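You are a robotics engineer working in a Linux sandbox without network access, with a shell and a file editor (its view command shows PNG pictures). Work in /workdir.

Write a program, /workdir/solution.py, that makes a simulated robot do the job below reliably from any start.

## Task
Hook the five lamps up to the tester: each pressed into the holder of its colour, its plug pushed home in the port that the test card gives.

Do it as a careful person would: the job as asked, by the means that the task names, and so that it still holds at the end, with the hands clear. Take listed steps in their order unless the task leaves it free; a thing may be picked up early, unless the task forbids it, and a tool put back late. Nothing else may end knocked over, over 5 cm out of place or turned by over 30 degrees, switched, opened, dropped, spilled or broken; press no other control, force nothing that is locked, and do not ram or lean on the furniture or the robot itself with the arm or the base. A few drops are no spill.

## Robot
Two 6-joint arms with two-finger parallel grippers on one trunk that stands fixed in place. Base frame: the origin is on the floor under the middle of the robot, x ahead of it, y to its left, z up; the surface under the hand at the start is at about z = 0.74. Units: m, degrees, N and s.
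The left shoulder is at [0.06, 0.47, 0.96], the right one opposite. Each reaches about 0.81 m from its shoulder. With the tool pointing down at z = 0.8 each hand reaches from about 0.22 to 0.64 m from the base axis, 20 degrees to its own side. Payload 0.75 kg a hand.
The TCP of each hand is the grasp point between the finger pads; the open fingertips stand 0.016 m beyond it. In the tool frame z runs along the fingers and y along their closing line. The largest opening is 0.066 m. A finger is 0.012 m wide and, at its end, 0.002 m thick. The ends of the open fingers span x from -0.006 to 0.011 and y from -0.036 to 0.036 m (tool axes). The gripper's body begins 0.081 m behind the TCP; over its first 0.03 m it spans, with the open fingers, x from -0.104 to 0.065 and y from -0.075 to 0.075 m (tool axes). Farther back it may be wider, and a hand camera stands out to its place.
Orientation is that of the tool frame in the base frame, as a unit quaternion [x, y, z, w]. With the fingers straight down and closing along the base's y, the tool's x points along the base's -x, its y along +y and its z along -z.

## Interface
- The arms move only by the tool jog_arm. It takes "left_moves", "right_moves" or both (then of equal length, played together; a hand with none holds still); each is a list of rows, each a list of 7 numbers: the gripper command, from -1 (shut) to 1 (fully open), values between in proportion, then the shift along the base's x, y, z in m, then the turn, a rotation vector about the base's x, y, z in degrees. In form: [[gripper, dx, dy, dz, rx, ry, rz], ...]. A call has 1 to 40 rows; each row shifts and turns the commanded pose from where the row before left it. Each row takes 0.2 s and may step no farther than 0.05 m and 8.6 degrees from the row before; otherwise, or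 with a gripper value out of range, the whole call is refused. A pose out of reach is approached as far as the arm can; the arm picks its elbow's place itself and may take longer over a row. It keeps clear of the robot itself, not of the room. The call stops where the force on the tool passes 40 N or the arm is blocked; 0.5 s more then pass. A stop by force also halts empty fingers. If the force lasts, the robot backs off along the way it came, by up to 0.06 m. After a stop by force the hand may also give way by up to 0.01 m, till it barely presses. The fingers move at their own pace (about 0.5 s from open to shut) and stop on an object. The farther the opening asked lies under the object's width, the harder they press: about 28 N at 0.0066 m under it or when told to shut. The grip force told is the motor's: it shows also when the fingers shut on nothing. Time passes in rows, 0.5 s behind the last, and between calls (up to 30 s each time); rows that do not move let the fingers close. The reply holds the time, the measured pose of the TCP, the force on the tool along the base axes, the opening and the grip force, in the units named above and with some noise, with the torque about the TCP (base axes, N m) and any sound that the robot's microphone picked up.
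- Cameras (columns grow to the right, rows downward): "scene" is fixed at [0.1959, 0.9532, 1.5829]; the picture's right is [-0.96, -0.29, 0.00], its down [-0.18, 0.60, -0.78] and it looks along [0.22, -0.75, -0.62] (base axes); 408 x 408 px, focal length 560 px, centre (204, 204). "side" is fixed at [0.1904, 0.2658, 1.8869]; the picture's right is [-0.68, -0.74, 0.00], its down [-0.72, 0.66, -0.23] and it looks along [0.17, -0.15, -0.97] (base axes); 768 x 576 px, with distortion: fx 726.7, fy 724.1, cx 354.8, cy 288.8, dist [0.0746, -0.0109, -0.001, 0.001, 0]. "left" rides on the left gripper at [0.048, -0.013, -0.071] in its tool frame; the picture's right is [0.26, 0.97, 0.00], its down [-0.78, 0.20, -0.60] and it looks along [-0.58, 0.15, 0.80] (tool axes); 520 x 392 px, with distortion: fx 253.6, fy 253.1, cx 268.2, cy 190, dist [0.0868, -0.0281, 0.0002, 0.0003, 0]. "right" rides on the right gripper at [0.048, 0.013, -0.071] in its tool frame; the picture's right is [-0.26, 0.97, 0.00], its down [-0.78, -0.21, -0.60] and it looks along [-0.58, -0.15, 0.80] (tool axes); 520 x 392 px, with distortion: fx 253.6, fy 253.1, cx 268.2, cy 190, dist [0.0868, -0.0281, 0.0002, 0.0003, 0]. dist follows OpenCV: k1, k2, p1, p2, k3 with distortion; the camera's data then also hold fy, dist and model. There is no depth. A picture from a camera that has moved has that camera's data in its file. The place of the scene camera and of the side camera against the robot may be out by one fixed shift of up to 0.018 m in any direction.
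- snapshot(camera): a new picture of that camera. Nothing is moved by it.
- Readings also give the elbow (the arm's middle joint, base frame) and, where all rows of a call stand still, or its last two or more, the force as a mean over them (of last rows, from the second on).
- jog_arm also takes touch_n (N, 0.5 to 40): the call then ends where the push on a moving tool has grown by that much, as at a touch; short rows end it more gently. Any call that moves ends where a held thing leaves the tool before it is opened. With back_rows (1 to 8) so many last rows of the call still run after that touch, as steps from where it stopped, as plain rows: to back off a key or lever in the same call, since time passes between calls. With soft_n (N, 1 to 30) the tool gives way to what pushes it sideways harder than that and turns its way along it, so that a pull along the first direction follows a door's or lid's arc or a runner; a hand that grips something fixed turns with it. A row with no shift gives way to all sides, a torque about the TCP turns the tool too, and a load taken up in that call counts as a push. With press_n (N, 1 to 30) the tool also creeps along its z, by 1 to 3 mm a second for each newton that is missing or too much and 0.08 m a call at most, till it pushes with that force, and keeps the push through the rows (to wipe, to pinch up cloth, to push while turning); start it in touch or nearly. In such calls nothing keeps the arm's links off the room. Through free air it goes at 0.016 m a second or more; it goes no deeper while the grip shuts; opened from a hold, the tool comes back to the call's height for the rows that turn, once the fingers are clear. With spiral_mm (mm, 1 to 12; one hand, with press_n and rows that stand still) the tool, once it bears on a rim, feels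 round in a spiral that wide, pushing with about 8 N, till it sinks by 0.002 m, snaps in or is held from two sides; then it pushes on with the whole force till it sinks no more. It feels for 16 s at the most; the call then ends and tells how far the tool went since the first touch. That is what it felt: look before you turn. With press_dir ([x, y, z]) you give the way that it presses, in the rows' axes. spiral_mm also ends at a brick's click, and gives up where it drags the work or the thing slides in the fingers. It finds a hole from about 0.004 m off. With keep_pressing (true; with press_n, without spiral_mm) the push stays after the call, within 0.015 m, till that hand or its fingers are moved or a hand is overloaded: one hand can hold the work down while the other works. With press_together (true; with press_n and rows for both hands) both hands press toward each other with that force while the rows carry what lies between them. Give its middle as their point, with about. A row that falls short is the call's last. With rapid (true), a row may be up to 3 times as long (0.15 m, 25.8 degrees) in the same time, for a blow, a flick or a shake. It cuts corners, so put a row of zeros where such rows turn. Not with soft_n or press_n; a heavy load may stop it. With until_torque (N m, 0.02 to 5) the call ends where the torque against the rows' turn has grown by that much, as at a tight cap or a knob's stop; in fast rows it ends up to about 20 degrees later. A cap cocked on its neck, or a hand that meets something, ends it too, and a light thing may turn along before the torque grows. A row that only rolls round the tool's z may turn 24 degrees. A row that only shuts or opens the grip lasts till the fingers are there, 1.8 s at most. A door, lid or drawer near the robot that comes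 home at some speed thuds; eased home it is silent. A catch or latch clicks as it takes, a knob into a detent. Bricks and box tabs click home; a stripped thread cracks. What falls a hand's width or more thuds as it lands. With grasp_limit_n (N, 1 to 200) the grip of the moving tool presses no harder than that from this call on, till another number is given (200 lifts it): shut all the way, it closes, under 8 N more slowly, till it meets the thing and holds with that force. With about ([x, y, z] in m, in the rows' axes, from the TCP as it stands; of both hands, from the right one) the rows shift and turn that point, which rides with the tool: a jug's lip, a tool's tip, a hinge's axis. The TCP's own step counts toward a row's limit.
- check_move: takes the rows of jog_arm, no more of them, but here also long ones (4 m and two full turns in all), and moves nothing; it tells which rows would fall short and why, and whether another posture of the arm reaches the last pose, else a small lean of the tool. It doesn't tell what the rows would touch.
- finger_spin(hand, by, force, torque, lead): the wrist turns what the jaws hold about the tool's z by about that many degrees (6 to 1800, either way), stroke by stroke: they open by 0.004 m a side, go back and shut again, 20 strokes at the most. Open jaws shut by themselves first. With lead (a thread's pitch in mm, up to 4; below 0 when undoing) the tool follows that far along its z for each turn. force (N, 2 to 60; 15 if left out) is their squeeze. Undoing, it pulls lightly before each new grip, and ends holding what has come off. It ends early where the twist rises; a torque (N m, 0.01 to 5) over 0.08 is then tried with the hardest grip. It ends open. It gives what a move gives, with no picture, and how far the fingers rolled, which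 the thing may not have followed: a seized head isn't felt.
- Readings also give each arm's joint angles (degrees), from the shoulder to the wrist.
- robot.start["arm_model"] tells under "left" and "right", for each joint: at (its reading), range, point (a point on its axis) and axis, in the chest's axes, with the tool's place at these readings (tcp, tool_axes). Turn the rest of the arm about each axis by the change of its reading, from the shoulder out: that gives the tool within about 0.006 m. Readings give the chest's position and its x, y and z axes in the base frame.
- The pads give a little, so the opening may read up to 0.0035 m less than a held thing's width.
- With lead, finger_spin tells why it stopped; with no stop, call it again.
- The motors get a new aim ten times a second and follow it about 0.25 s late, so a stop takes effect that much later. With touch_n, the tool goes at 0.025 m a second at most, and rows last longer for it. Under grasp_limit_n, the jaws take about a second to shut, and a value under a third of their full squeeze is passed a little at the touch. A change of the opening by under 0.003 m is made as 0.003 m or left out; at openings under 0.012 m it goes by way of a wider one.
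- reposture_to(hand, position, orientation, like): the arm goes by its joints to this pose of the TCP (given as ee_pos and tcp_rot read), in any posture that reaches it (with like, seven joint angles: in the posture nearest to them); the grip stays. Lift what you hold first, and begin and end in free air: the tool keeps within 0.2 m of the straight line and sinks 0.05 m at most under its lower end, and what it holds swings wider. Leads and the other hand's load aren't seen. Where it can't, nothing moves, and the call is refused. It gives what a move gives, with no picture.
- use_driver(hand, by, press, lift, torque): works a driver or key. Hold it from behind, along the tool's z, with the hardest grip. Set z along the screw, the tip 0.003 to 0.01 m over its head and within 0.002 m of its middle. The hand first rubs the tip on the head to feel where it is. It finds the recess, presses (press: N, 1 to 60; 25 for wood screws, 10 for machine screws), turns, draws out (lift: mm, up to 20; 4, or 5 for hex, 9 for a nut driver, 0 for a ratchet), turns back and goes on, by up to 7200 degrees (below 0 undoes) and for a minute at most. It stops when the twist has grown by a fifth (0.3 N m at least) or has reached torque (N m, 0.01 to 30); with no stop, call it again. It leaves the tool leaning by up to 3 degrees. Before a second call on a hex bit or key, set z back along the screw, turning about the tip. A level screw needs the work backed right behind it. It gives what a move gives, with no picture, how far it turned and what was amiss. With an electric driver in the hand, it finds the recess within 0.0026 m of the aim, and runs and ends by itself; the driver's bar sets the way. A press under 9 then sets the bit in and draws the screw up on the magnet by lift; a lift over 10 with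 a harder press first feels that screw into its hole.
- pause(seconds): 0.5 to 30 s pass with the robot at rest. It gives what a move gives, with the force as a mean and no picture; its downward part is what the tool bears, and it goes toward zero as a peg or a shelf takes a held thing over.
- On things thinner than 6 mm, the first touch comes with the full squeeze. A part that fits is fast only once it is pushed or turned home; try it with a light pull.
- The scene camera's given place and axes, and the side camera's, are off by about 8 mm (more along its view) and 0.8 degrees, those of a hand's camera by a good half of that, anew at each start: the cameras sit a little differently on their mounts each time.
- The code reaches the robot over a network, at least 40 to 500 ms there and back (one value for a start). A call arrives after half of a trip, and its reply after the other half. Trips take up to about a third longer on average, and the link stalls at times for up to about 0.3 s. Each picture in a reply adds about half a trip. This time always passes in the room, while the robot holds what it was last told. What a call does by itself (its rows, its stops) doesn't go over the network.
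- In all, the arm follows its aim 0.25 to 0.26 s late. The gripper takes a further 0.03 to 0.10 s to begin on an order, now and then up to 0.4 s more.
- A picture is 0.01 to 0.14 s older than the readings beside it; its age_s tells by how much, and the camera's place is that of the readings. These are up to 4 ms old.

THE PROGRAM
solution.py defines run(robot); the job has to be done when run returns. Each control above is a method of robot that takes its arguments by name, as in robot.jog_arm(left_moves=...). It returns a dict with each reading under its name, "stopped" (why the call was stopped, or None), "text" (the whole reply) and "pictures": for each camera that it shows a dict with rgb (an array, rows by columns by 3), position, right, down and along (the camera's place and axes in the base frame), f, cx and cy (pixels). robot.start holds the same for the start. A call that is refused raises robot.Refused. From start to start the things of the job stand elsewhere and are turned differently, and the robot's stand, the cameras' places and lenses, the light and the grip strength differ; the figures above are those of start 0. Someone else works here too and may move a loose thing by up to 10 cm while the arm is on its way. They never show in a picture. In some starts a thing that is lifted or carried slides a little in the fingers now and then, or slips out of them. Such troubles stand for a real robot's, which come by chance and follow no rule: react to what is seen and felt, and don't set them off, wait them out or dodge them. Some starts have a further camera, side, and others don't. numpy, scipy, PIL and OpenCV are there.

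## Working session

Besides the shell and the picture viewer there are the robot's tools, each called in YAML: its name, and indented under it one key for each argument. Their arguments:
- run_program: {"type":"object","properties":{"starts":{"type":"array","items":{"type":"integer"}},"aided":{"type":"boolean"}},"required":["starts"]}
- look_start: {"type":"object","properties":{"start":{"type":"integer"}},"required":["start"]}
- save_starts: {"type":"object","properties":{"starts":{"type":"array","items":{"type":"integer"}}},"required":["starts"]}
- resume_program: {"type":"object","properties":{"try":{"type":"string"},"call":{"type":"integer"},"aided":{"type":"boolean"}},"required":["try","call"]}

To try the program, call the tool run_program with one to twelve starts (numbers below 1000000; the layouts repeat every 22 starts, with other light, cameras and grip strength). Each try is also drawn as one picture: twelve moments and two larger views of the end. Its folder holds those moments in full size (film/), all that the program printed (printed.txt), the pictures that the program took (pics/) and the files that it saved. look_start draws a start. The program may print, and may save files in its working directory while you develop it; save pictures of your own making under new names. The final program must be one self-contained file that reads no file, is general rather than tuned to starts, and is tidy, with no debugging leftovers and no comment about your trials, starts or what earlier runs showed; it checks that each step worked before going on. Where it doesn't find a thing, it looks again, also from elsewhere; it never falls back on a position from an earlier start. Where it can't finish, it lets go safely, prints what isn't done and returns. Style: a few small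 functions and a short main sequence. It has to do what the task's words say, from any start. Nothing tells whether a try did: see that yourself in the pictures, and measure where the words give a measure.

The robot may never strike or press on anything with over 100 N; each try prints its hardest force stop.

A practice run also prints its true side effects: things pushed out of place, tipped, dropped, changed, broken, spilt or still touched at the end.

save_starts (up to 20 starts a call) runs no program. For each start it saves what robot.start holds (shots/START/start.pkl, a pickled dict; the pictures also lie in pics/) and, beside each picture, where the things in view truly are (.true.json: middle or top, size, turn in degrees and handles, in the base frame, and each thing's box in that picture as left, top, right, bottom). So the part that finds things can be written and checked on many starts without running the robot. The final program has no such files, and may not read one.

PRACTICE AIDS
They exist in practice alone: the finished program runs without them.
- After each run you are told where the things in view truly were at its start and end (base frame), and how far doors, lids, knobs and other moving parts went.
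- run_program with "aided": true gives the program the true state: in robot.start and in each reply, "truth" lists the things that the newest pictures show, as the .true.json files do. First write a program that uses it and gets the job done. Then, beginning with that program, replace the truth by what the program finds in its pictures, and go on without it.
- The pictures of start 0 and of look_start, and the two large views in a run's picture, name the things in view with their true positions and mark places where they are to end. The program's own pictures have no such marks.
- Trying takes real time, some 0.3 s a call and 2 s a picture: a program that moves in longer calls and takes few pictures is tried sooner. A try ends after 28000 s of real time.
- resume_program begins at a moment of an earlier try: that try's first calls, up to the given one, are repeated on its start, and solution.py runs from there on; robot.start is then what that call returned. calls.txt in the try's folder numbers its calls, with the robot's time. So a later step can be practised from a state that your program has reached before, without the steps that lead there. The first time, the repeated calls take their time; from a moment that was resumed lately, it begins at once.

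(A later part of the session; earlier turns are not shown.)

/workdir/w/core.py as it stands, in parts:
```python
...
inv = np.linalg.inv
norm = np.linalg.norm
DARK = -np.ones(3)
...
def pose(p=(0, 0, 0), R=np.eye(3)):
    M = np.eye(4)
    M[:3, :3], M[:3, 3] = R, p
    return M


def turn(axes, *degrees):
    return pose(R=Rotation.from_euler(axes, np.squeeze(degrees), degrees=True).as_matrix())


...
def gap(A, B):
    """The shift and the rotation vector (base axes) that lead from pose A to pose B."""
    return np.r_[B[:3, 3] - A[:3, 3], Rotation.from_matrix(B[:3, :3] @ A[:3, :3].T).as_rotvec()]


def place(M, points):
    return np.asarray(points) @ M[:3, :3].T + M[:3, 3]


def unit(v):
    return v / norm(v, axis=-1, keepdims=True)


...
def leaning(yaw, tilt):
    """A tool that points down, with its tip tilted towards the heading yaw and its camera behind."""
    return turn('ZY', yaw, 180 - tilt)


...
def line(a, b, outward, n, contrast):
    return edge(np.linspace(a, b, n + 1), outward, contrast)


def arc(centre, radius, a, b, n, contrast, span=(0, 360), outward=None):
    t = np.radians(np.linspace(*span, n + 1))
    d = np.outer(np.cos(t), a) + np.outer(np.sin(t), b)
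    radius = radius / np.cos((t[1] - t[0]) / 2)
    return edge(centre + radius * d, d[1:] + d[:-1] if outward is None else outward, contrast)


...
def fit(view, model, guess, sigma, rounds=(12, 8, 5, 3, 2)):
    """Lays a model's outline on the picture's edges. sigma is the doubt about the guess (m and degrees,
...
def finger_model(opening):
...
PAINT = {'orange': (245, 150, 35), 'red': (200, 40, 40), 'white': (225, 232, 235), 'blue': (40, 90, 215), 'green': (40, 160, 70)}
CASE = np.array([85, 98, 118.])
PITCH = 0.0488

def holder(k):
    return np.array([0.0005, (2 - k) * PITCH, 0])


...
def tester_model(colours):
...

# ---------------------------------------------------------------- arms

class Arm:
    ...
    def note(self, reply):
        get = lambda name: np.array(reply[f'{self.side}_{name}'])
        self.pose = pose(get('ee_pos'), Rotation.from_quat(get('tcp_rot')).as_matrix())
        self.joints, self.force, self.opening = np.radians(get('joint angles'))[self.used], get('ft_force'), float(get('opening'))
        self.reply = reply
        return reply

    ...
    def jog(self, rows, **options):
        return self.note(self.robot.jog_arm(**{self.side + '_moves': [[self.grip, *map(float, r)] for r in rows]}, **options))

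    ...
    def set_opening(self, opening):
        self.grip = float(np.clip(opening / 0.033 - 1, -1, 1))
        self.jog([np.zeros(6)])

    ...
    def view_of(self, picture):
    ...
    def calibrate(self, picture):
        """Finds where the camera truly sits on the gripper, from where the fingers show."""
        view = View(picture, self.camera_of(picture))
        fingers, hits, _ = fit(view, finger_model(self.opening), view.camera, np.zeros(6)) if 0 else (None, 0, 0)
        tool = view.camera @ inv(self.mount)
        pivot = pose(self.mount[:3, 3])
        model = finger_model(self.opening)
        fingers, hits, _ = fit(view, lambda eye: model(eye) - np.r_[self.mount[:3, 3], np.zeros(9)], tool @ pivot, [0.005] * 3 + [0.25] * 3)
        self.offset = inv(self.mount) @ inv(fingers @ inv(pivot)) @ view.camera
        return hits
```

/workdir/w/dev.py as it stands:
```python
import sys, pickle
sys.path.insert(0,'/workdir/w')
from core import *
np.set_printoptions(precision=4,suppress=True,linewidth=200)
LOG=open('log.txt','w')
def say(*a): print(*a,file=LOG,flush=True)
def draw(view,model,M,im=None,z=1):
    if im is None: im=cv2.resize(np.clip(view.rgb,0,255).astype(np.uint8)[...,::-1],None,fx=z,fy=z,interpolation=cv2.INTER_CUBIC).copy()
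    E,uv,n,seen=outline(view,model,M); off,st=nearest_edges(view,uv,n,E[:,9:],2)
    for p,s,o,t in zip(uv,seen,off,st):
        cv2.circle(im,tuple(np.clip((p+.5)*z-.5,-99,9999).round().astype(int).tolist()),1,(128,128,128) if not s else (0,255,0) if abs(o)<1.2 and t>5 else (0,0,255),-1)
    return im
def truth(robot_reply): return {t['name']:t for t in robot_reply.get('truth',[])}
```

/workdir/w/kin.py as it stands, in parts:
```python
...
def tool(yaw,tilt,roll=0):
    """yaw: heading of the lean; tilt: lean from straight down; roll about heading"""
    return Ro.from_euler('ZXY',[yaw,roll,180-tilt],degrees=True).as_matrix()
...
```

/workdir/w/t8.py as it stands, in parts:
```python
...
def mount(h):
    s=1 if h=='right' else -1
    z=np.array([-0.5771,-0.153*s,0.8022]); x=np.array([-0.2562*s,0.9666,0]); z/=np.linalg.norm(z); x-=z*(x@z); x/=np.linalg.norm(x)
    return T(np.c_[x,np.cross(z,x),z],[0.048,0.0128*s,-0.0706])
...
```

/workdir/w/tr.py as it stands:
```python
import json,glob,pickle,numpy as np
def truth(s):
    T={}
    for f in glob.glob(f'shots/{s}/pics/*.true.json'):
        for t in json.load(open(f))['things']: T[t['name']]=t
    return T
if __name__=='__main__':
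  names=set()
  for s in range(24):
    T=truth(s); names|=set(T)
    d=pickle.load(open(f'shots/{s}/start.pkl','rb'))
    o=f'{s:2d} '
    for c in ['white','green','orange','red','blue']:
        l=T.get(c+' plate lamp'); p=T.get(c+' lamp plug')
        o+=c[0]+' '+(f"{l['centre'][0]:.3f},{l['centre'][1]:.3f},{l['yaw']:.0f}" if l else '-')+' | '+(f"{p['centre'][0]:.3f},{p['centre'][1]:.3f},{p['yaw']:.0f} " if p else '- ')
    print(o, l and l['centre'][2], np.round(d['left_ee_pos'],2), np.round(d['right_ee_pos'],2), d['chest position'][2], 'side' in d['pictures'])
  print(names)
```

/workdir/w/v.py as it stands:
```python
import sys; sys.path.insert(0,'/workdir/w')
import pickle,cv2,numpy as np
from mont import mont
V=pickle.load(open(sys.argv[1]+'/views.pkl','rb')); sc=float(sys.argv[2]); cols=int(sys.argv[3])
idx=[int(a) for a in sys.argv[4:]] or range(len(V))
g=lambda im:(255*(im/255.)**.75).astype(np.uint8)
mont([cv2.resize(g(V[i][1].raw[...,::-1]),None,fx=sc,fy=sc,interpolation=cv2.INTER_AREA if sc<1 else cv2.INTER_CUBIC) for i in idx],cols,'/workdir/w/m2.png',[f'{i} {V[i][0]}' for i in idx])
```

View /workdir/start0/pics/000_scene.png

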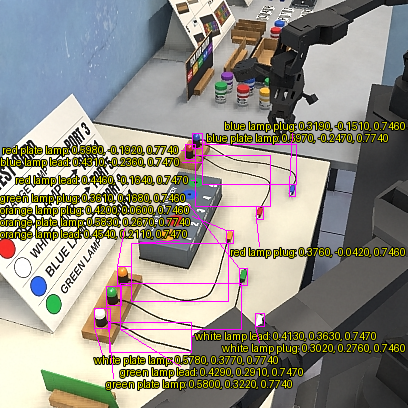

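View /workdir/start0/pics/000_side.png

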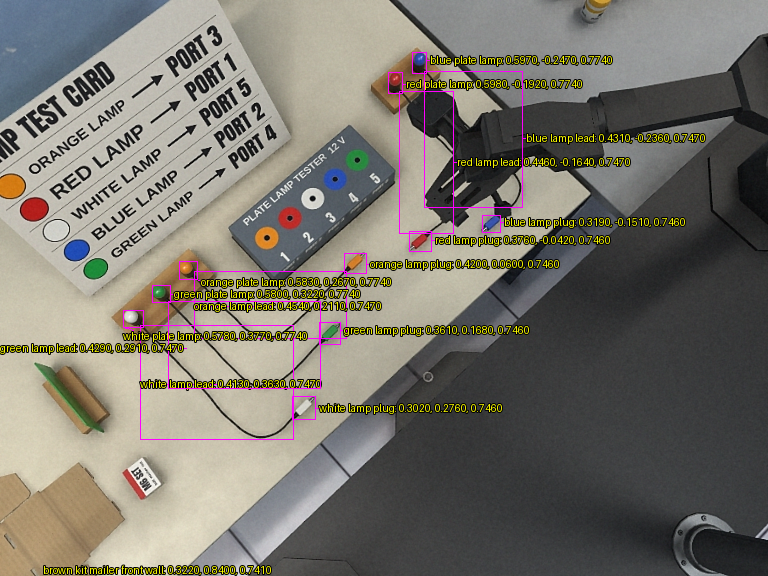

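```bash
cd /workdir; python3 w/v.py runs/006_start19 0.8 3 0 1 4 5 8 10; python3 w/tr.py; cat runs/006_start19/calls.txt | tail -5; cat runs/006_start19/log.txt | cut -c1-250; cat w/mont.py
```

```text
 0 w 0.578,0.377,-88 | 0.302,0.276,64 g 0.580,0.322,-88 | 0.361,0.168,-80 o 0.583,0.267,-88 | 0.420,0.060,-89 r 0.598,-0.192,-91 | 0.376,-0.042,-98 b 0.597,-0.247,-91 | 0.319,-0.151,122  0.774 [0.27 0.77 1.01] [ 0.34 -0.08  0.97] 0.96 True
 1 w 0.594,0.232,-112 | 0.300,0.252,41 g 0.573,0.181,-112 | 0.310,0.129,-104 o 0.553,0.130,-112 | 0.321,0.006,-113 r 0.553,-0.299,-93 | 0.335,-0.144,-99 b 0.551,-0.354,-93 | 0.275,-0.251,120  0.774 [0.37 0.18 0.99] [ 0.38 -0.18  0.99] 0.96 True
 2 w 0.531,0.152,-79 | 0.273,0.010,73 g 0.541,0.098,-79 | 0.348,-0.088,-71 o 0.552,0.043,-79 | 0.423,-0.186,-81 r 0.551,-0.329,-86 | 0.316,-0.201,-93 b 0.555,-0.384,-86 | 0.269,-0.315,127  0.774 [0.34 0.09 0.97] [ 0.35 -0.23  1.06] 0.9601 True
 3 w 0.518,0.367,-85 | 0.246,0.254,67 g 0.522,0.313,-85 | 0.310,0.149,-78 o 0.527,0.258,-85 | 0.374,0.044,-87 r 0.542,-0.242,-98 | 0.339,-0.068,-105 b 0.535,-0.297,-98 | 0.270,-0.169,115  0.774 [0.34 0.24 1.02] [ 0.34 -0.08  1.  ] 0.96 True
 4 w 0.492,0.248,-80 | 0.231,0.110,72 g 0.501,0.193,-80 | 0.305,0.011,-72 o 0.511,0.139,-80 | 0.378,-0.088,-82 r 0.461,-0.352,-102 | 0.271,-0.163,-109 b 0.450,-0.406,-102 | 0.195,-0.259,111  0.774 [0.29 0.02 1.04] [ 0.33 -0.25  1.08] 0.9599 True
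 5 w 0.482,0.284,-91 | 0.200,0.200,61 g 0.481,0.229,-91 | 0.252,0.089,-84 o 0.479,0.174,-91 | 0.305,-0.023,-93 r 0.472,-0.214,-85 | 0.235,-0.089,-92 b 0.477,-0.269,-85 | 0.190,-0.203,128  0.774 [0.32 0.15 1.04] [ 0.33 -0.12  1.03] 0.9599 True
 6 w 0.484,0.254,-79 | 0.226,0.113,73 g 0.495,0.200,-79 | 0.301,0.015,-72 o 0.505,0.146,-79 | 0.375,-0.083,-81 r 0.512,-0.260,-105 | 0.332,-0.061,-112 b 0.498,-0.313,-105 | 0.251,-0.153,108  0.774 [0.34 0.11 1.04] [ 0.39 -0.14  0.97] 0.9599 True
 7 w 0.450,0.358,-79 | 0.192,0.215,73 g 0.460,0.304,-79 | 0.267,0.118,-71 o 0.471,0.250,-79 | 0.342,0.020,-80 r 0.473,-0.179,-88 | 0.243,-0.041,-95 b 0.475,-0.234,-88 | 0.192,-0.152,125  0.774 [0.4  0.36 1.1 ] [ 0.28 -0.05  1.06] 0.96 True
 8 w 0.530,0.202,-98 | 0.240,0.150,55 g 0.522,0.147,-98 | 0.280,0.033,-90 o 0.515,0.093,-98 | 0.320,-0.083,-99 r 0.505,-0.306,-92 | 0.286,-0.151,-99 b 0.502,-0.361,-92 | 0.226,-0.258,121  0.774 [0.28 0.06 1.05] [ 0.41 -0.29  1.  ] 0.9598 True
 9 w 0.621,0.295,-104 | 0.327,0.276,48 g 0.607,0.241,-104 | 0.353,0.156,-97 o 0.593,0.188,-104 | 0.379,0.036,-106 r 0.537,-0.276,-90 | 0.312,-0.132,-97 b 0.538,-0.331,-90 | 0.257,-0.242,123  0.774 [0.32 0.16 1.04] [ 0.32 -0.15  1.04] 0.9601 True
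10 w 0.545,0.126,-91 | 0.263,0.040,61 g 0.544,0.071,-91 | 0.316,-0.071,-83 o 0.543,0.016,-91 | 0.369,-0.182,-92 r 0.623,-0.360,-82 | 0.380,-0.248,-89 b 0.631,-0.414,-82 | 0.341,-0.364,131  0.774 [0.35 0.06 0.99] [ 0.42 -0.39  1.06] 0.9601 True
11 w 0.514,0.232,-94 | 0.228,0.162,58 g 0.510,0.177,-94 | 0.275,0.048,-87 o 0.506,0.122,-94 | 0.322,-0.066,-96 r 0.479,-0.280,-74 | 0.222,-0.202,-81 b 0.494,-0.332,-74 | 0.200,-0.323,139  0.774 [0.4  0.13 0.97] [ 0.36 -0.22  1.07] 0.96 True
12 w 0.608,0.169,-106 | 0.314,0.159,46 g 0.593,0.116,-106 | 0.337,0.038,-98 o 0.578,0.063,-106 | 0.359,-0.083,-108 r 0.647,-0.369,-104 | 0.463,-0.175,-111 b 0.634,-0.423,-104 | 0.384,-0.268,109  0.774 [0.37 0.65 1.03] [ 0.39 -0.34  1.05] 0.9601 True
13 w 0.511,0.272,-92 | 0.228,0.192,60 g 0.509,0.218,-92 | 0.279,0.080,-84 o 0.507,0.163,-92 | 0.330,-0.032,-93 r 0.536,-0.236,-76 | 0.282,-0.151,-83 b 0.550,-0.290,-76 | 0.256,-0.271,137  0.774 [0.37 0.19 1.01] [ 0.33 -0.13  1.02] 0.96 True
14 w 0.531,0.407,-86 | 0.259,0.295,67 g 0.535,0.353,-86 | 0.322,0.190,-78 o 0.539,0.298,-86 | 0.385,0.084,-87 r 0.612,-0.146,-68 | 0.349,-0.095,-75 b 0.632,-0.197,-68 | 0.339,-0.218,145  0.774 [0.36 0.32 1.02] [ 0.29 -0.02  1.06] 0.96 True
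15 w 0.523,0.403,-81 | 0.261,0.269,72 g 0.532,0.349,-81 | 0.333,0.169,-73 o 0.541,0.295,-81 | 0.405,0.069,-82 r 0.558,-0.253,-97 | 0.352,-0.081,-104 b 0.552,-0.307,-97 | 0.285,-0.184,116  0.774 [0.34 0.25 1.1 ] [ 0.34 -0.1   1.03] 0.9602 True
16 w 0.511,0.327,-92 | 0.228,0.245,61 g 0.509,0.272,-92 | 0.280,0.133,-84 o 0.508,0.217,-92 | 0.331,0.022,-93 r 0.477,-0.166,-86 | 0.243,-0.035,-93 b 0.481,-0.221,-86 | 0.195,-0.149,127  0.774 [0.41 0.28 1.05] [ 0.33 -0.12  1.03] 0.96 True
17 w 0.461,0.409,-82 | 0.196,0.282,70 g 0.469,0.354,-82 | 0.265,0.180,-75 o 0.476,0.300,-82 | 0.334,0.078,-84 r 0.477,-0.169,-96 | 0.269,0.001,-103 b 0.470,-0.224,-96 | 0.202,-0.102,117  0.774 [0.41 0.35 1.01] [ 0.35 -0.02  0.97] 0.9599 True
18 w 0.505,0.351,-75 | 0.259,0.190,77 g 0.519,0.298,-75 | 0.340,0.098,-67 o 0.534,0.245,-75 | 0.422,0.006,-76 r 0.585,-0.306,-105 | 0.406,-0.106,-112 b 0.570,-0.359,-105 | 0.324,-0.197,108  0.774 [0.32 0.14 1.03] [ 0.27 -0.11  1.08] 0.96 True
19 w 0.526,0.264,-97 | 0.238,0.206,56 g 0.520,0.209,-97 | 0.280,0.091,-89 o 0.514,0.155,-97 | 0.322,-0.025,-98 r 0.536,-0.272,-90 | 0.311,-0.126,-97 b 0.536,-0.327,-90 | 0.256,-0.236,123  0.774 [0.27 0.11 1.07] [ 0.39 -0.15  0.97] 0.96 True
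20 w 0.464,0.225,-75 | 0.216,0.066,77 g 0.478,0.171,-75 | 0.297,-0.026,-68 o 0.492,0.118,-75 | 0.378,-0.119,-77 r 0.524,-0.392,-104 | 0.340,-0.197,-111 b 0.511,-0.446,-104 | 0.261,-0.291,109  0.774 [0.35 0.05 0.97] [ 0.39 -0.35  1.04] 0.9602 True
21 w 0.514,0.326,-104 | 0.220,0.307,48 g 0.500,0.273,-104 | 0.246,0.187,-97 o 0.487,0.220,-104 | 0.273,0.067,-106 r 0.522,-0.228,-97 | 0.318,-0.054,-104 b 0.515,-0.282,-97 | 0.249,-0.156,116  0.774 [0.35 0.23 1.07] [ 0.28 -0.07  1.06] 0.9599 True
22 w 0.578,0.377,-88 | 0.302,0.276,64 g 0.580,0.322,-88 | 0.361,0.168,-80 o 0.583,0.267,-88 | 0.420,0.060,-89 r 0.598,-0.192,-91 | 0.376,-0.042,-98 b 0.597,-0.247,-91 | 0.319,-0.151,122  0.774 [0.35 0.24 1.08] [ 0.28 -0.07  1.06] 0.9601 True
23 w 0.594,0.232,-112 | 0.300,0.252,41 g 0.573,0.181,-112 | 0.310,0.129,-104 o 0.553,0.130,-112 | 0.321,0.006,-113 r 0.553,-0.299,-93 | 0.335,-0.144,-99 b 0.551,-0.354,-93 | 0.275,-0.251,120  0.774 [0.33 0.11 1.  ] [ 0.32 -0.15  1.06] 0.9602 True
{'green lamp lead', 'brown kit mailer front wall', 'blue lamp lead', 'blue plate lamp', 'red lamp lead', 'red plate lamp', 'lamp rack', 'lamp tester', 'brown kit mailer', 'white lamp plug', 'orange plate lamp', 'white plate lamp', 'green plate lamp', 'red lamp plug', 'white lamp lead', 'orange lamp lead', 'blue lamp plug', 'orange lamp plug', 'green lamp plug'}
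48 40.8 s jog_arm
49 41.5 s jog_arm
50 42.3 s jog_arm
51 42.4 s snapshot
52 42.5 s snapshot
left 113 [-0.0093  0.0069  0.0126]
right 116 [-0.0006 -0.0001  0.0026]
go True 3.8 [ 0.3 -0.3 -0.7] [-0.  -0.   0.6] [ 3.2 -0.2  3.8] None
go True 5.8 [-1.9  1.   2.8] [ 0.1 -0.2 -0.1] [-10.2  -9.8  -2.2] None
172 187 [ 0.0021 -0.0007 -0.0062 -0.0186 -0.0107  0.0148]
go True 3.6 [-1.  -0.4 -1.7] [-0.3 -0.1 -0.2] [11.2  3.5 -3.1] None
go False 6.6 [ 1.5 -3.1 -0. ] [-0.1 -0.1 -0.4] [ 2.3  1.4 -3.6] None
go True 4.5 [-0.6 -0.3 -0.3] [ 0.1  0.1 -0.4] [-0.6 -0.6 -5.8] None
go True 1.1 [ 0.1  0.8 -0.4] [0.  0.  0.1] [ 3.4 -0.6  3.8] None
time: 23.8
left_ee_pos: [0.2991, 0.4, 0.9999]
left_tcp_rot: [0.006, 1.0, 0.001, 0.0]
left_ft_force: [4.4, 0.6, 3.1]
left_mean force: [4.22, 0.17, 3.56]
left_torque: [-0.07, 0.11, -0.04]
left_opening: 0.066
left_grasp_force: 0.1
left_joint angles: [16.4, -19.5, 0.0, 121.6, -0.1, 78.0, 15.6]
left_elbow: [0.018, 0.4819, 1.263]
right_ee_pos: [0.5426, -0.3283, 0.7886]
right_tcp_rot: [-0.126, 0.968, 0.027, 0.215]
right_ft_force: [2.0, -1.4, 4.3]
right_mean force: [2.36, -0.32, 4.03]
right_torque: [-0.03, 0.04, 0.05]
right_opening: 0.0193
right_grasp_force: 26.0
right_joint angles: [16.7, 31.8, 0.0, 103.8, -2.5, 19.5, 3.9]
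right_elbow: [0.26, -0.4098, 1.1841]
right joints allow a turn about the tool's z of: [170.0, -180.0]
chest position: [0.0001, 0.0001, 0.96]
chest axes: [[1.0, 0.0, 0.0001], [0.0, 1.0, 0.0], [-0.0001, 0.0, 1.0]]
go True 1.7 [-1.6 -1.4  0.3] [-0.2 -0.2  0.2] [-1.1  0.2 -6.5] None
0.0193
go True 2.2 [1.4 1.  0.2] [ 0.3  0.1 -0. ] [10.8  2.4 -2.2] None
go True 3.4 [-0.1  0.2  1. ] [-0.1 -0.1 -0.1] [-11.5  -9.8   0. ] None
go False 7.0 [-0.1 -0.6  0.1] [ 0.1 -0.3 -0.1] [11.5  9.6 -3.9] None
go True 4.2 [ 0.  -0.4 -0.1] [ 0.1  0.3 -0.5] [ 9.6  9.5 -2.6] None
import sys, cv2, numpy as np
def mont(ims, cols, out, labels=None):
    h=max(i.shape[0] for i in ims); w=max(i.shape[1] for i in ims)
    rows=(len(ims)+cols-1)//cols
    M=np.zeros((rows*h,cols*w,3),np.uint8)
    for k,i in enumerate(ims):
        i=i.copy()
        if labels: cv2.putText(i,str(labels[k]),(3,16),0,0.55,(0,255,255),2)
        M[k//cols*h:k//cols*h+i.shape[0],k%cols*w:k%cols*w+i.shape[1]]=i
    cv2.imwrite(out,M)
if __name__=='__main__':
    out=sys.argv[1]; cols=int(sys.argv[2]); sc=float(sys.argv[3])
    fs=sys.argv[4:]
    ims=[cv2.resize(cv2.imread(f),None,fx=sc,fy=sc,interpolation=cv2.INTER_AREA if sc<1 else cv2.INTER_CUBIC) for f in fs]
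    mont(ims,cols,out,[f.split('/')[-1][:-4] if 'shots' not in f else f.split('/')[1] for f in fs])
```

View /workdir/w/m2.png

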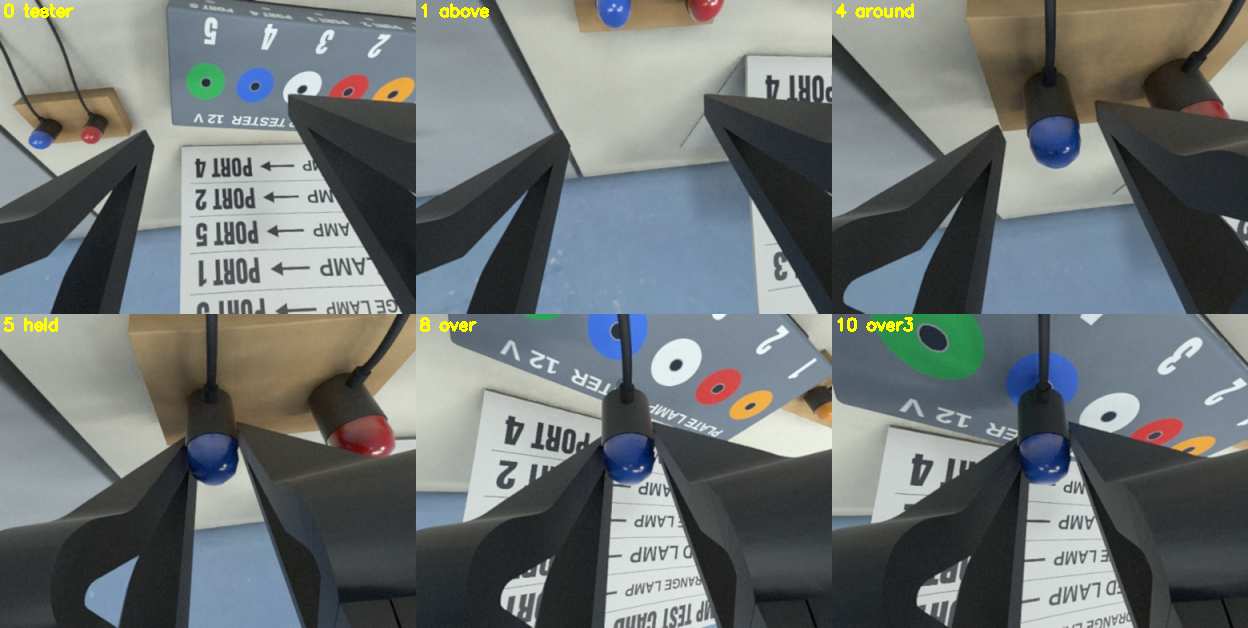

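```bash
cd /workdir; python3 - <<'E'
s=open('w/core.py').read()
s=s.replace("""        fingers, hits, _ = fit(view, finger_model(self.opening), view.camera, np.zeros(6)) if 0 else (None, 0, 0)
""","")
s=s.replace("""# ---------------------------------------------------------------- arms
""","""def tint(colour):
    paint = np.array(PAINT[colour], float)
    return paint - TABLE if colour == 'white' else paint - paint.mean()


def lamp_model(colour):
    \"\"\"An upright lamp; the origin is the middle of its shoulder, above the pin.\"\"\"
    body, dome, neck, crown = 0.0105, 0.0098, 0.0222 * Z, 0.0279 * Z

    def model(eye):
        a = unit(eye * [1, 1, 0])
        b, half = np.cross(Z, a), np.arccos(min(body / norm(eye[:2]), 1))
        span = np.degrees([-half, half])
        parts = [arc(0 * Z, body, a, b, 20, DARK, span, a - Z), arc(neck, dome, a, b, 20, PAINT[colour], span, a - Z)]
        for s in (-1, 1):
            d = a * np.cos(half) + s * b * np.sin(half)
            parts += [line(body * d, body * d + neck, d, 12, DARK), line(dome * d + neck, dome * d + crown, d, 4, tint(colour))]
        e = eye - crown
        k = min(dome / norm(e), 0.9)
        return np.vstack(parts + [arc(crown + k * k * e, dome * np.sqrt(1 - k * k), np.cross(unit(e), b), b, 24, tint(colour), (-85, 85))])
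    return model


# ---------------------------------------------------------------- arms
""")
s=s.replace("PITCH = 0.0488","TABLE = np.array([190, 185, 165.])\nPITCH = 0.0488")
open('w/core.py','w').write(s)
E
cat >> w/dev.py <<'E'
class Lab:
    def __init__(s,robot):
        s.robot=robot; s.V=[]
        s.A={h:Arm(robot,h) for h in ('left','right')}
        for h,a in s.A.items(): say(h,a.calibrate(robot.start['pictures'][h]),(a.mount@a.offset)[:3,3]-a.mount[:3,3])
    def look(s,a,tag):
        r=s.robot.snapshot(camera=a.side); v=a.view_of(r['pictures'][a.side]); v.raw=r['pictures'][a.side]['rgb']; s.V.append((tag,v,truth(r),a.opening)); s.save(); s.T=truth(r); return v
    def go(s,a,M,within=0.004,**k):
        t=a.reply['time']; ok=a.go(M,within,**k); say('go',ok,round(a.reply['time']-t,1),(gap(a.pose,M)[:3]*1000).round(1),np.degrees(gap(a.pose,M)[3:]).round(1),a.force,a.reply['stopped'])
    def save(s): pickle.dump(s.V,open('views.pkl','wb'))
def brief(a):
    t=[l for l in a.reply['text'].split('\n') if not l.startswith(('left_','right_','chest','time','left j','right j'))]
    return f"t={a.reply['time']} p={a.pose[:3,3]*1000} F={a.force} open={a.opening} {t}"
def mm(g): return np.r_[g[:3]*1000,np.degrees(g[3:])].round(1)
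E
cat > solution.py <<'E'
import sys; sys.path.insert(0,'/workdir/w')
from dev import *
def run(robot):
    lab=Lab(robot); look,go=lab.look,lab.go
    L,R=lab.A['left'],lab.A['right']
    go(L,pose([0.3,0.4,1.0])@leaning(0,0))
    W=pose([0.504,-0.041,0.795])@turn('Z',-12); tm=tester_model(list(PAINT)); lm=lamp_model('blue')
    go(R,pose([0.45,-0.13,0.92])@leaning(10,10)); v=look(R,'tester'); Ws,h,n=fit(v,tm,W,[.02]*3+[3]*3); say(h,n,gap(W,Ws))
    lamp=pose(place(Ws@inv(W),[0.536,-0.327,0.762]))
    grasp=pose([0,0,0.027])@leaning(15,25)
    R.set_opening(0.045)
    go(R,pose([0,0,0.09])@lamp@grasp)
    go(R,pose([0,0,0.035])@lamp@grasp); v=look(R,'hover'); lamp,h,n=fit(v,lm,lamp,[.007]*3+[2,2,.1]); say(h,n,lamp[:3,3])
    lamp=pose(lamp[:3,3])
    go(R,lamp@grasp,0.0015)
    R.set_opening(0)
    go(R,pose([0,0,0.03])@lamp@grasp,speed=0.01)
    go(R,pose([-0.06,0,0.09])@lamp@grasp)
    H=Ws@pose(holder(3))@turn('Z',30)
    go(R,pose([0,0,0.05])@H@grasp)
    go(R,pose([0,0,0.025])@H@grasp); v=look(R,'over')
    Ws,h,n=fit(v,tm,Ws,[.006]*3+[2]*3); say(h,n)
    M,h,n=fit(v,lm,v.tool@inv(grasp),[.003]*3+[3,3,.1]); say(h,n); grasp=inv(M)@v.tool
    H=Ws@pose(holder(3))@turn('Z',30)
    go(R,pose([0,0,0.018])@H@grasp,0.001); v=look(R,'over2')
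    say('pin',mm(gap(H,R.pose@inv(grasp))))
    R.jog([np.zeros(6)]*2,press_n=20,press_dir=list(-H[:3,2]),spiral_mm=4); say(brief(R)); say('pin',mm(gap(H,R.pose@inv(grasp))))
    v=look(R,'in'); say(lab.T.get('blue plate lamp'))
    W2,h,n=fit(v,tm,Ws,[.004]*3+[1]*3); M,h2,n2=fit(v,lm,v.tool@inv(grasp),[.003]*3+[3,3,.1]); say(h,n,h2,n2,mm(gap(W2@pose(holder(3))@turn('Z',30),M)), mm(gap(grasp,inv(M)@v.tool)))
    R.jog([np.zeros(6)]*8,press_n=28,press_dir=list(-H[:3,2])); say(brief(R)); say('pin',mm(gap(H,R.pose@inv(grasp))))
    v=look(R,'in2'); say(lab.T.get('blue plate lamp'))
    W2,h,n=fit(v,tm,Ws,[.004]*3+[1]*3); M,h2,n2=fit(v,lm,v.tool@inv(grasp),[.003]*3+[3,3,.1]); say(h,n,h2,n2,mm(gap(W2@pose(holder(3))@turn('Z',30),M)), mm(gap(grasp,inv(M)@v.tool)))
    R.set_opening(0.04); say(brief(R))
    v=look(R,'open'); say(lab.T.get('blue plate lamp'))
    W2,h,n=fit(v,tm,Ws,[.004]*3+[1]*3); M,h2,n2=fit(v,lm,W2@pose(holder(3)),[.003]*3+[3,3,.1]); say(h,n,h2,n2,mm(gap(W2@pose(holder(3)),M)))
    go(R,pose([0,0,0.04])@R.pose); v=look(R,'up')
    W2,h,n=fit(v,tm,Ws,[.004]*3+[1]*3); M,h2,n2=fit(v,lm,W2@pose(holder(3)),[.003]*3+[3,3,.1]); say(h,n,h2,n2,mm(gap(W2@pose(holder(3)),M)))
E
```

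```text
(no output)
```

run_program:
  starts: [19]
  aided: true

```text
start 19: the program ran to its end; ended at 45 s after 30 calls; force stops 1, the hardest at 42 N; side effects: none; picture: runs/007_start19/film.png
truly, at the start (base frame, m): orange lamp lead middle [0.378, 0.119, 0.747]; orange plate lamp middle [0.514, 0.155, 0.774], turned -97.0 degrees; orange lamp plug middle [0.322, -0.025, 0.746], turned -98.0 degrees; red lamp lead middle [0.383, -0.247, 0.747]; red plate lamp middle [0.536, -0.272, 0.774], turned -90.0 degrees; red lamp plug middle [0.311, -0.126, 0.746], turned -97.0 degrees; white lamp lead middle [0.361, 0.275, 0.747]; white plate lamp middle [0.526, 0.264, 0.774], turned -97.0 degrees; white lamp plug middle [0.238, 0.206, 0.746], turned 56.0 degrees; blue lamp lead middle [0.37, -0.319, 0.747]; blue plate lamp middle [0.536, -0.327, 0.774], turned -90.0 degrees; blue lamp plug middle [0.256, -0.236, 0.746], turned 123.0 degrees; green lamp lead middle [0.365, 0.202, 0.747]; green plate lamp middle [0.52, 0.209, 0.774], turned -97.0 degrees; green lamp plug middle [0.28, 0.091, 0.746], turned -89.0 degrees; lamp tester middle [0.504, -0.041, 0.768], turned -102.0 degrees
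truly, at the end (base frame, m): orange lamp lead middle [0.378, 0.119, 0.747]; orange plate lamp middle [0.514, 0.155, 0.774], turned -97.0 degrees; orange lamp plug middle [0.322, -0.025, 0.746], turned -98.0 degrees; red lamp lead middle [0.382, -0.247, 0.747]; red plate lamp middle [0.535, -0.273, 0.774], turned -93.0 degrees; red lamp plug middle [0.311, -0.126, 0.746], turned -83.0 degrees; white lamp lead middle [0.361, 0.275, 0.747]; white plate lamp middle [0.526, 0.264, 0.774], turned -97.0 degrees; white lamp plug middle [0.238, 0.206, 0.746], turned 56.0 degrees; blue lamp lead middle [0.376, -0.188, 0.766]; blue plate lamp middle [0.495, -0.088, 0.807], turned -65.0 degrees; blue lamp plug middle [0.257, -0.232, 0.746], turned -156.0 degrees; green lamp lead middle [0.365, 0.202, 0.747]; green plate lamp middle [0.52, 0.209, 0.774], turned -97.0 degrees; green lamp plug middle [0.28, 0.091, 0.746], turned -89.0 degrees; lamp tester middle [0.504, -0.041, 0.768], turned -102.0 degrees
```

```bash
cd /workdir; cat runs/007_start19/log.txt | cut -c1-420;  python3 w/v.py runs/007_start19 0.8 3 1 3 4 5 6 7
```

```text
left 113 [-0.0093  0.0069  0.0126]
right 116 [-0.0006 -0.0001  0.0026]
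go True 3.8 [ 0.7 -0.2 -0.7] [ 0.2 -0.1  0.5] [0.9 0.6 4.4] None
go True 5.8 [-0.7 -1.5  0.1] [-0.3  0.2 -0.4] [-11.5  -9.8  -1.4] None
182 197 [ 0.0022 -0.0009 -0.0062 -0.0177 -0.0108  0.0146]
go True 3.0 [-0.8 -0.4 -1.6] [-0.1 -0.1 -0.3] [11.5  3.2 -2.8] None
go True 1.1 [ 2.3 -0.5 -0.8] [-0.   0.3  0.2] [ 2.7 -0.1  3.8] None
87 96 [ 0.5367 -0.3273  0.7601]
go True 1.3 [ 0.5 -1.   0.8] [-0.1 -0.1 -0.1] [0.9 0.9 4. ] None
go True 1.5 [-1.7 -0.7  0.8] [0.2 0.1 0.1] [-0.1 -1.8 -6.1] None
go True 2.1 [ 1.3 -0.3 -0.8] [ 0.1 -0.3  0.2] [4.8 2.7 0.4] None
go True 3.0 [ 0.1 -0.1  0.8] [ 0.2  0.1 -0. ] [-9.  -8.7  1.2] None
go True 1.0 [-0.1 -1.  -1.6] [-0.2  0.1 -0.5] [1.8 2.5 3. ] None
112 140
44 53
go True 2.2 [-0.2  0.7 -0.1] [-0.3  0.1  0.2] [11.5 10.3 -4.2] None
pin [ 0.2 -0.6 18.1  0.3 -0.1 -0.2]
t=37.8 p=[494.7 -88.5 816.4] F=[-3.  -3.1  1.4] open=0.0198 ['the right tool went since the first touch: [-0.0044, -0.0036, -0.0161]', 'heard: snap', 'stopped in row 2 (right hand): it sank and bears again, or is held from two sides; the commanded pose is now the measured one']
pin [ 1.2  1.9 -0.3  3.  -3.2  0.4]
{'name': 'blue plate lamp', 'centre': [0.495, -0.088, 0.807], 'size': [0.021, 0.021, 0.052], 'yaw': -65.0, 'tilt': 0, 'foot_top_z': [0.781, 0.833]}
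73 103 33 54 [ 1.3  1.2  1.7 -0.   0.3  0.3] [-2.1 -0.7 -2.5  1.6 -4.6 -0. ]
t=40.8 p=[498.  -86.5 812.4] F=[-3.8 -2.3  2.4] open=0.0196 ['stops so far: 1, the hardest at 42 N', 'stopped in row 8 (right hand): the force on the tool passed its limit at 42 N (the readings are from after the stop); the commanded pose is now the measured one']
pin [ 4.9  4.2 -4.2  3.6 -4.2  0.5]
{'name': 'blue plate lamp', 'centre': [0.495, -0.088, 0.807], 'size': [0.021, 0.021, 0.052], 'yaw': -65.0, 'tilt': 0, 'foot_top_z': [0.781, 0.833]}
56 89 24 49 [ 5.8  4.1  1.3  3.1 -3.7  0.5] [-2.  -0.4 -5.7  0.2 -1.2  0. ]
t=43.2 p=[495.5 -83.2 813.1] F=[-2.4 -1.3  0.8] open=0.0393 ['stops so far: 1, the hardest at 42 N']
{'name': 'blue plate lamp', 'centre': [0.495, -0.088, 0.807], 'size': [0.021, 0.021, 0.052], 'yaw': -65.0, 'tilt': 0, 'foot_top_z': [0.781, 0.833]}
84 119 67 90 [-0.4  0.   1.8 -1.4  2.2 -0. ]
go True 1.7 [-2.3 -0.4  0.8] [-0.1  0.1  0.3] [-2.3 -0.4 -6.3] None
127 162 88 96 [ 0.1  0.1  1.3 -0.8  1.8 -0. ]
```

View /workdir/w/m2.png

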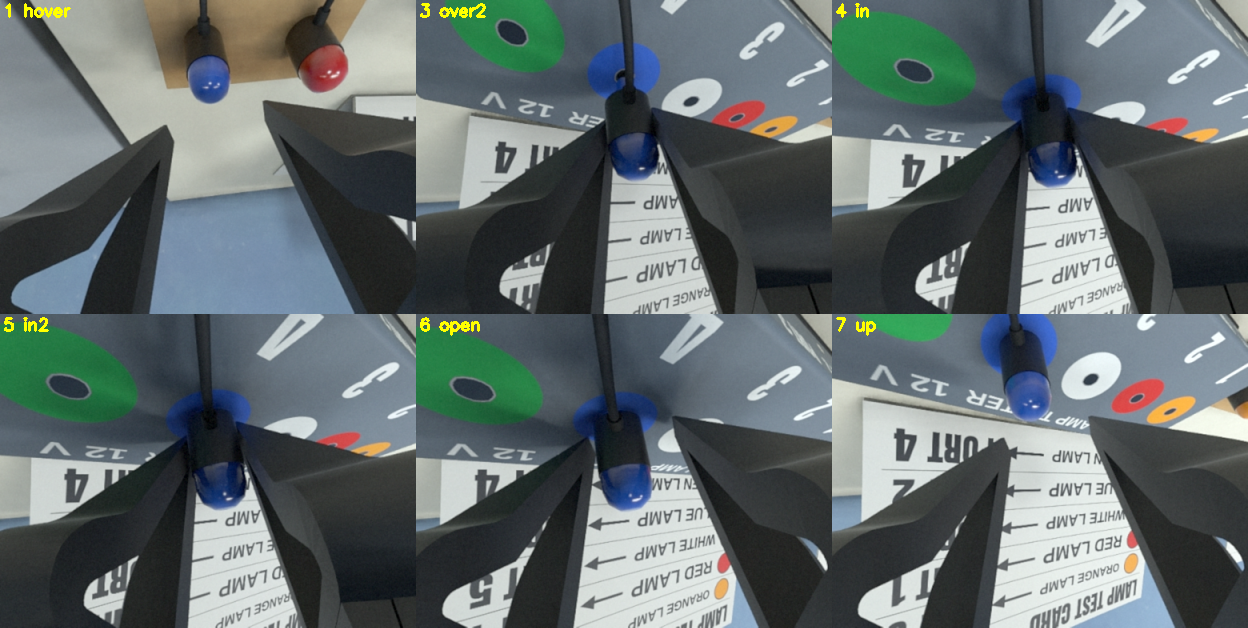

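```bash
cd /workdir
cat >> w/dev.py <<'E'
class Back:
    """robot whose start is that of a saved start (for resumed tries)"""
    def __init__(s,robot,n): s.r=robot; s.start=pickle.load(open(f'/workdir/shots/{n}/start.pkl','rb'))
    def __getattr__(s,k): return getattr(s.r,k)
def resumed(robot,n):
    lab=Lab(Back(robot,n)); r=robot.pause(seconds=0.5)
    for a in lab.A.values():
        a.note(r); a.grip=-1.0 if r[a.side+'_grasp_force']>5 else float(np.clip(a.opening/0.033-1,-1,1))
    return lab
E
cat > solution.py <<'E'
import sys; sys.path.insert(0,'/workdir/w')
from dev import *
def run(robot):
    say(list(robot.start))
    lab=resumed(robot,19); look,go=lab.look,lab.go
    L,R=lab.A['left'],lab.A['right']
    R.set_opening(0.066)
    go(R,pose([0.42,-0.15,0.95])@leaning(20,10)); look(R,'a'); robot.snapshot(camera='side')
    go(R,pose([0.38,-0.2,0.90])@leaning(0,0)); look(R,'b')
    R.set_opening(0.04)
    for p,y in (([0.257,-0.232],80),([0.311,-0.126],90)):
        P=pose([*p,0.746])
        go(R,pose([0,0,0.1])@P@leaning(y,10)); look(R,'c')
        go(R,pose([0,0,0.05])@P@leaning(y,25)); look(R,'d')
        go(R,pose([0,0,0.03])@P@leaning(y,25)); look(R,'e')
        go(R,pose([0,0,0.04])@P@leaning(y-70,15)); look(R,'f')
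    go(R,pose([0.3,-0.35,1.0])@leaning(0,0))
    go(L,pose([0.36,0.15,0.92])@leaning(0,0)); look(L,'g')
    L.set_opening(0.04)
    for p,y in (([0.238,0.206],-85),([0.28,0.091],-90),([0.322,-0.025],-98)):
        P=pose([*p,0.746])
        go(L,pose([0,0,0.1])@P@leaning(y,10)); look(L,'c')
        go(L,pose([0,0,0.035])@P@leaning(y,25)); look(L,'e')
        go(L,pose([0,0,0.04])@P@leaning(y+70,15)); look(L,'f')
E
tail -3 runs/007_start19/calls.txt
```

```text
28 43.3 s snapshot
29 44.9 s jog_arm
30 45.0 s snapshot
```

resume_program:
  try: "007_start19"
  call: 30
  aided: true

```text
start 19: the program ran to its end; ended at 113 s after 65 calls; force stops 1, the hardest at 42 N; side effects: none; picture: runs/008_start19/film.png
truly, at the start (base frame, m): orange lamp lead middle [0.378, 0.119, 0.747]; orange plate lamp middle [0.514, 0.155, 0.774], turned -97.0 degrees; orange lamp plug middle [0.322, -0.025, 0.746], turned -98.0 degrees; red lamp lead middle [0.383, -0.247, 0.747]; red plate lamp middle [0.536, -0.272, 0.774], turned -90.0 degrees; red lamp plug middle [0.311, -0.126, 0.746], turned -97.0 degrees; white lamp lead middle [0.361, 0.275, 0.747]; white plate lamp middle [0.526, 0.264, 0.774], turned -97.0 degrees; white lamp plug middle [0.238, 0.206, 0.746], turned 56.0 degrees; blue lamp lead middle [0.37, -0.319, 0.747]; blue plate lamp middle [0.536, -0.327, 0.774], turned -90.0 degrees; blue lamp plug middle [0.256, -0.236, 0.746], turned 123.0 degrees; green lamp lead middle [0.365, 0.202, 0.747]; green plate lamp middle [0.52, 0.209, 0.774], turned -97.0 degrees; green lamp plug middle [0.28, 0.091, 0.746], turned -89.0 degrees; lamp tester middle [0.504, -0.041, 0.768], turned -102.0 degrees
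truly, at the end (base frame, m): orange lamp lead middle [0.378, 0.119, 0.747]; orange plate lamp middle [0.514, 0.155, 0.774], turned -97.0 degrees; orange lamp plug middle [0.322, -0.025, 0.746], turned -98.0 degrees; red lamp lead middle [0.382, -0.247, 0.747]; red plate lamp middle [0.535, -0.273, 0.774], turned -93.0 degrees; red lamp plug middle [0.311, -0.126, 0.746], turned -83.0 degrees; white lamp lead middle [0.361, 0.275, 0.747]; white plate lamp middle [0.526, 0.264, 0.774], turned -97.0 degrees; white lamp plug middle [0.238, 0.206, 0.746], turned 56.0 degrees; blue lamp lead middle [0.376, -0.188, 0.766]; blue plate lamp middle [0.495, -0.088, 0.807], turned -65.0 degrees; blue lamp plug middle [0.257, -0.232, 0.746], turned -156.0 degrees; green lamp lead middle [0.365, 0.202, 0.747]; green plate lamp middle [0.52, 0.209, 0.774], turned -97.0 degrees; green lamp plug middle [0.28, 0.091, 0.746], turned -89.0 degrees; lamp tester middle [0.504, -0.041, 0.768], turned -102.0 degrees
```

```bash
cd /workdir; cat runs/008_start19/log.txt | cut -c1-150 | head -30;  python3 w/v.py runs/008_start19 0.7 4; ls runs/008_start19/pics | grep side
```

```text
['stopped', 'text', 'time', 'left_ee_pos', 'left_tcp_rot', 'left_ft_force', 'left_torque', 'left_opening', 'left_grasp_force', 'left_joint angles', 'l
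left 113 [-0.0093  0.0069  0.0126]
right 116 [-0.0006 -0.0001  0.0026]
go True 2.4 [ 0.6  0.8 -2.3] [ 0.2 -0.3  0.2] [10.2  8.7  1.6] None
go True 2.5 [0.3 1.4 1. ] [ 0.1 -0.2  0.5] [-9.9 -5.3  0.3] None
go True 3.7 [ 0.8 -1.6 -1.7] [-0.3 -0.  -0.9] [ 7.3  5.3 -3.3] None
go True 1.3 [0.8 0.  0.5] [ 0.4  0.2 -0.6] [0.2 1.1 2.6] None
go True 1.0 [ 0.1  2.  -0.4] [ 0.2 -0.2  0.6] [1.9 1.8 3.4] None
go True 5.0 [1.9 0.4 1.1] [ 0.4  0.  -0. ] [0.8 2.1 4.8] None
go True 3.9 [-0.5  0.5  0.3] [ 0.2 -0.1  0.2] [-1.6  0.3 -4.7] None
go True 1.4 [-0.6 -1.  -2.4] [-0.1  0.1 -0.3] [1.  1.9 3.2] None
go True 0.9 [0.5 0.3 1.2] [-0.1 -0.1  0.2] [1.5 1.5 3.6] None
go True 3.5 [-1.1  0.2 -0.4] [0.3 0.3 0.3] [-5.7 -7.9  3.7] None
go True 3.8 [ 0.8  1.9 -3.4] [-0.2  0.1 -0. ] [ 2.3  1.6 -2.2] None
go True 34.6 [-1.3 -0.3  0.3] [-0.2  0.2 -0.2] [-5.5  8.4 -2.5] None
go True 3.9 [ 0.   1.4 -3.5] [0.5 0.3 0.5] [ 6.5 -5.6 -3.8] None
go True 2.7 [-0.4 -1.4  1.6] [-0.2 -0.   0. ] [-6.6  4.5  2.6] None
go True 4.7 [ 0.5  0.  -0.7] [ 0.1  0.2 -0.5] [ 0.2 -2.5  2.1] None
go True 4.0 [-0.2  0.6  0.3] [-0.1  0.   0.4] [-1.6  0.7 -5. ] None
go True 2.1 [-1.4 -0.1 -0.7] [ 0.1  0.  -0.6] [ 0.6 -2.4  3.7] None
go True 3.7 [ 0.4 -0.5 -0.3] [-0.1  0.3 -0.5] [-4.5  8.4  2.5] None
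go True 3.9 [-0.1  1.7  1.4] [-0.4 -0.2  0.7] [ 10.  -15.3  -2.8] None
go True 2.1 [-0.5 -0.1 -0.3] [ 0.5 -0.1 -0.3] [-8.1 10.   2.6] None
go True 3.6 [-0.4  0.2 -1.1] [-0.3  0.4 -0.2] [ 1.  -2.1  3. ] None
044_side.json
044_side.png
```

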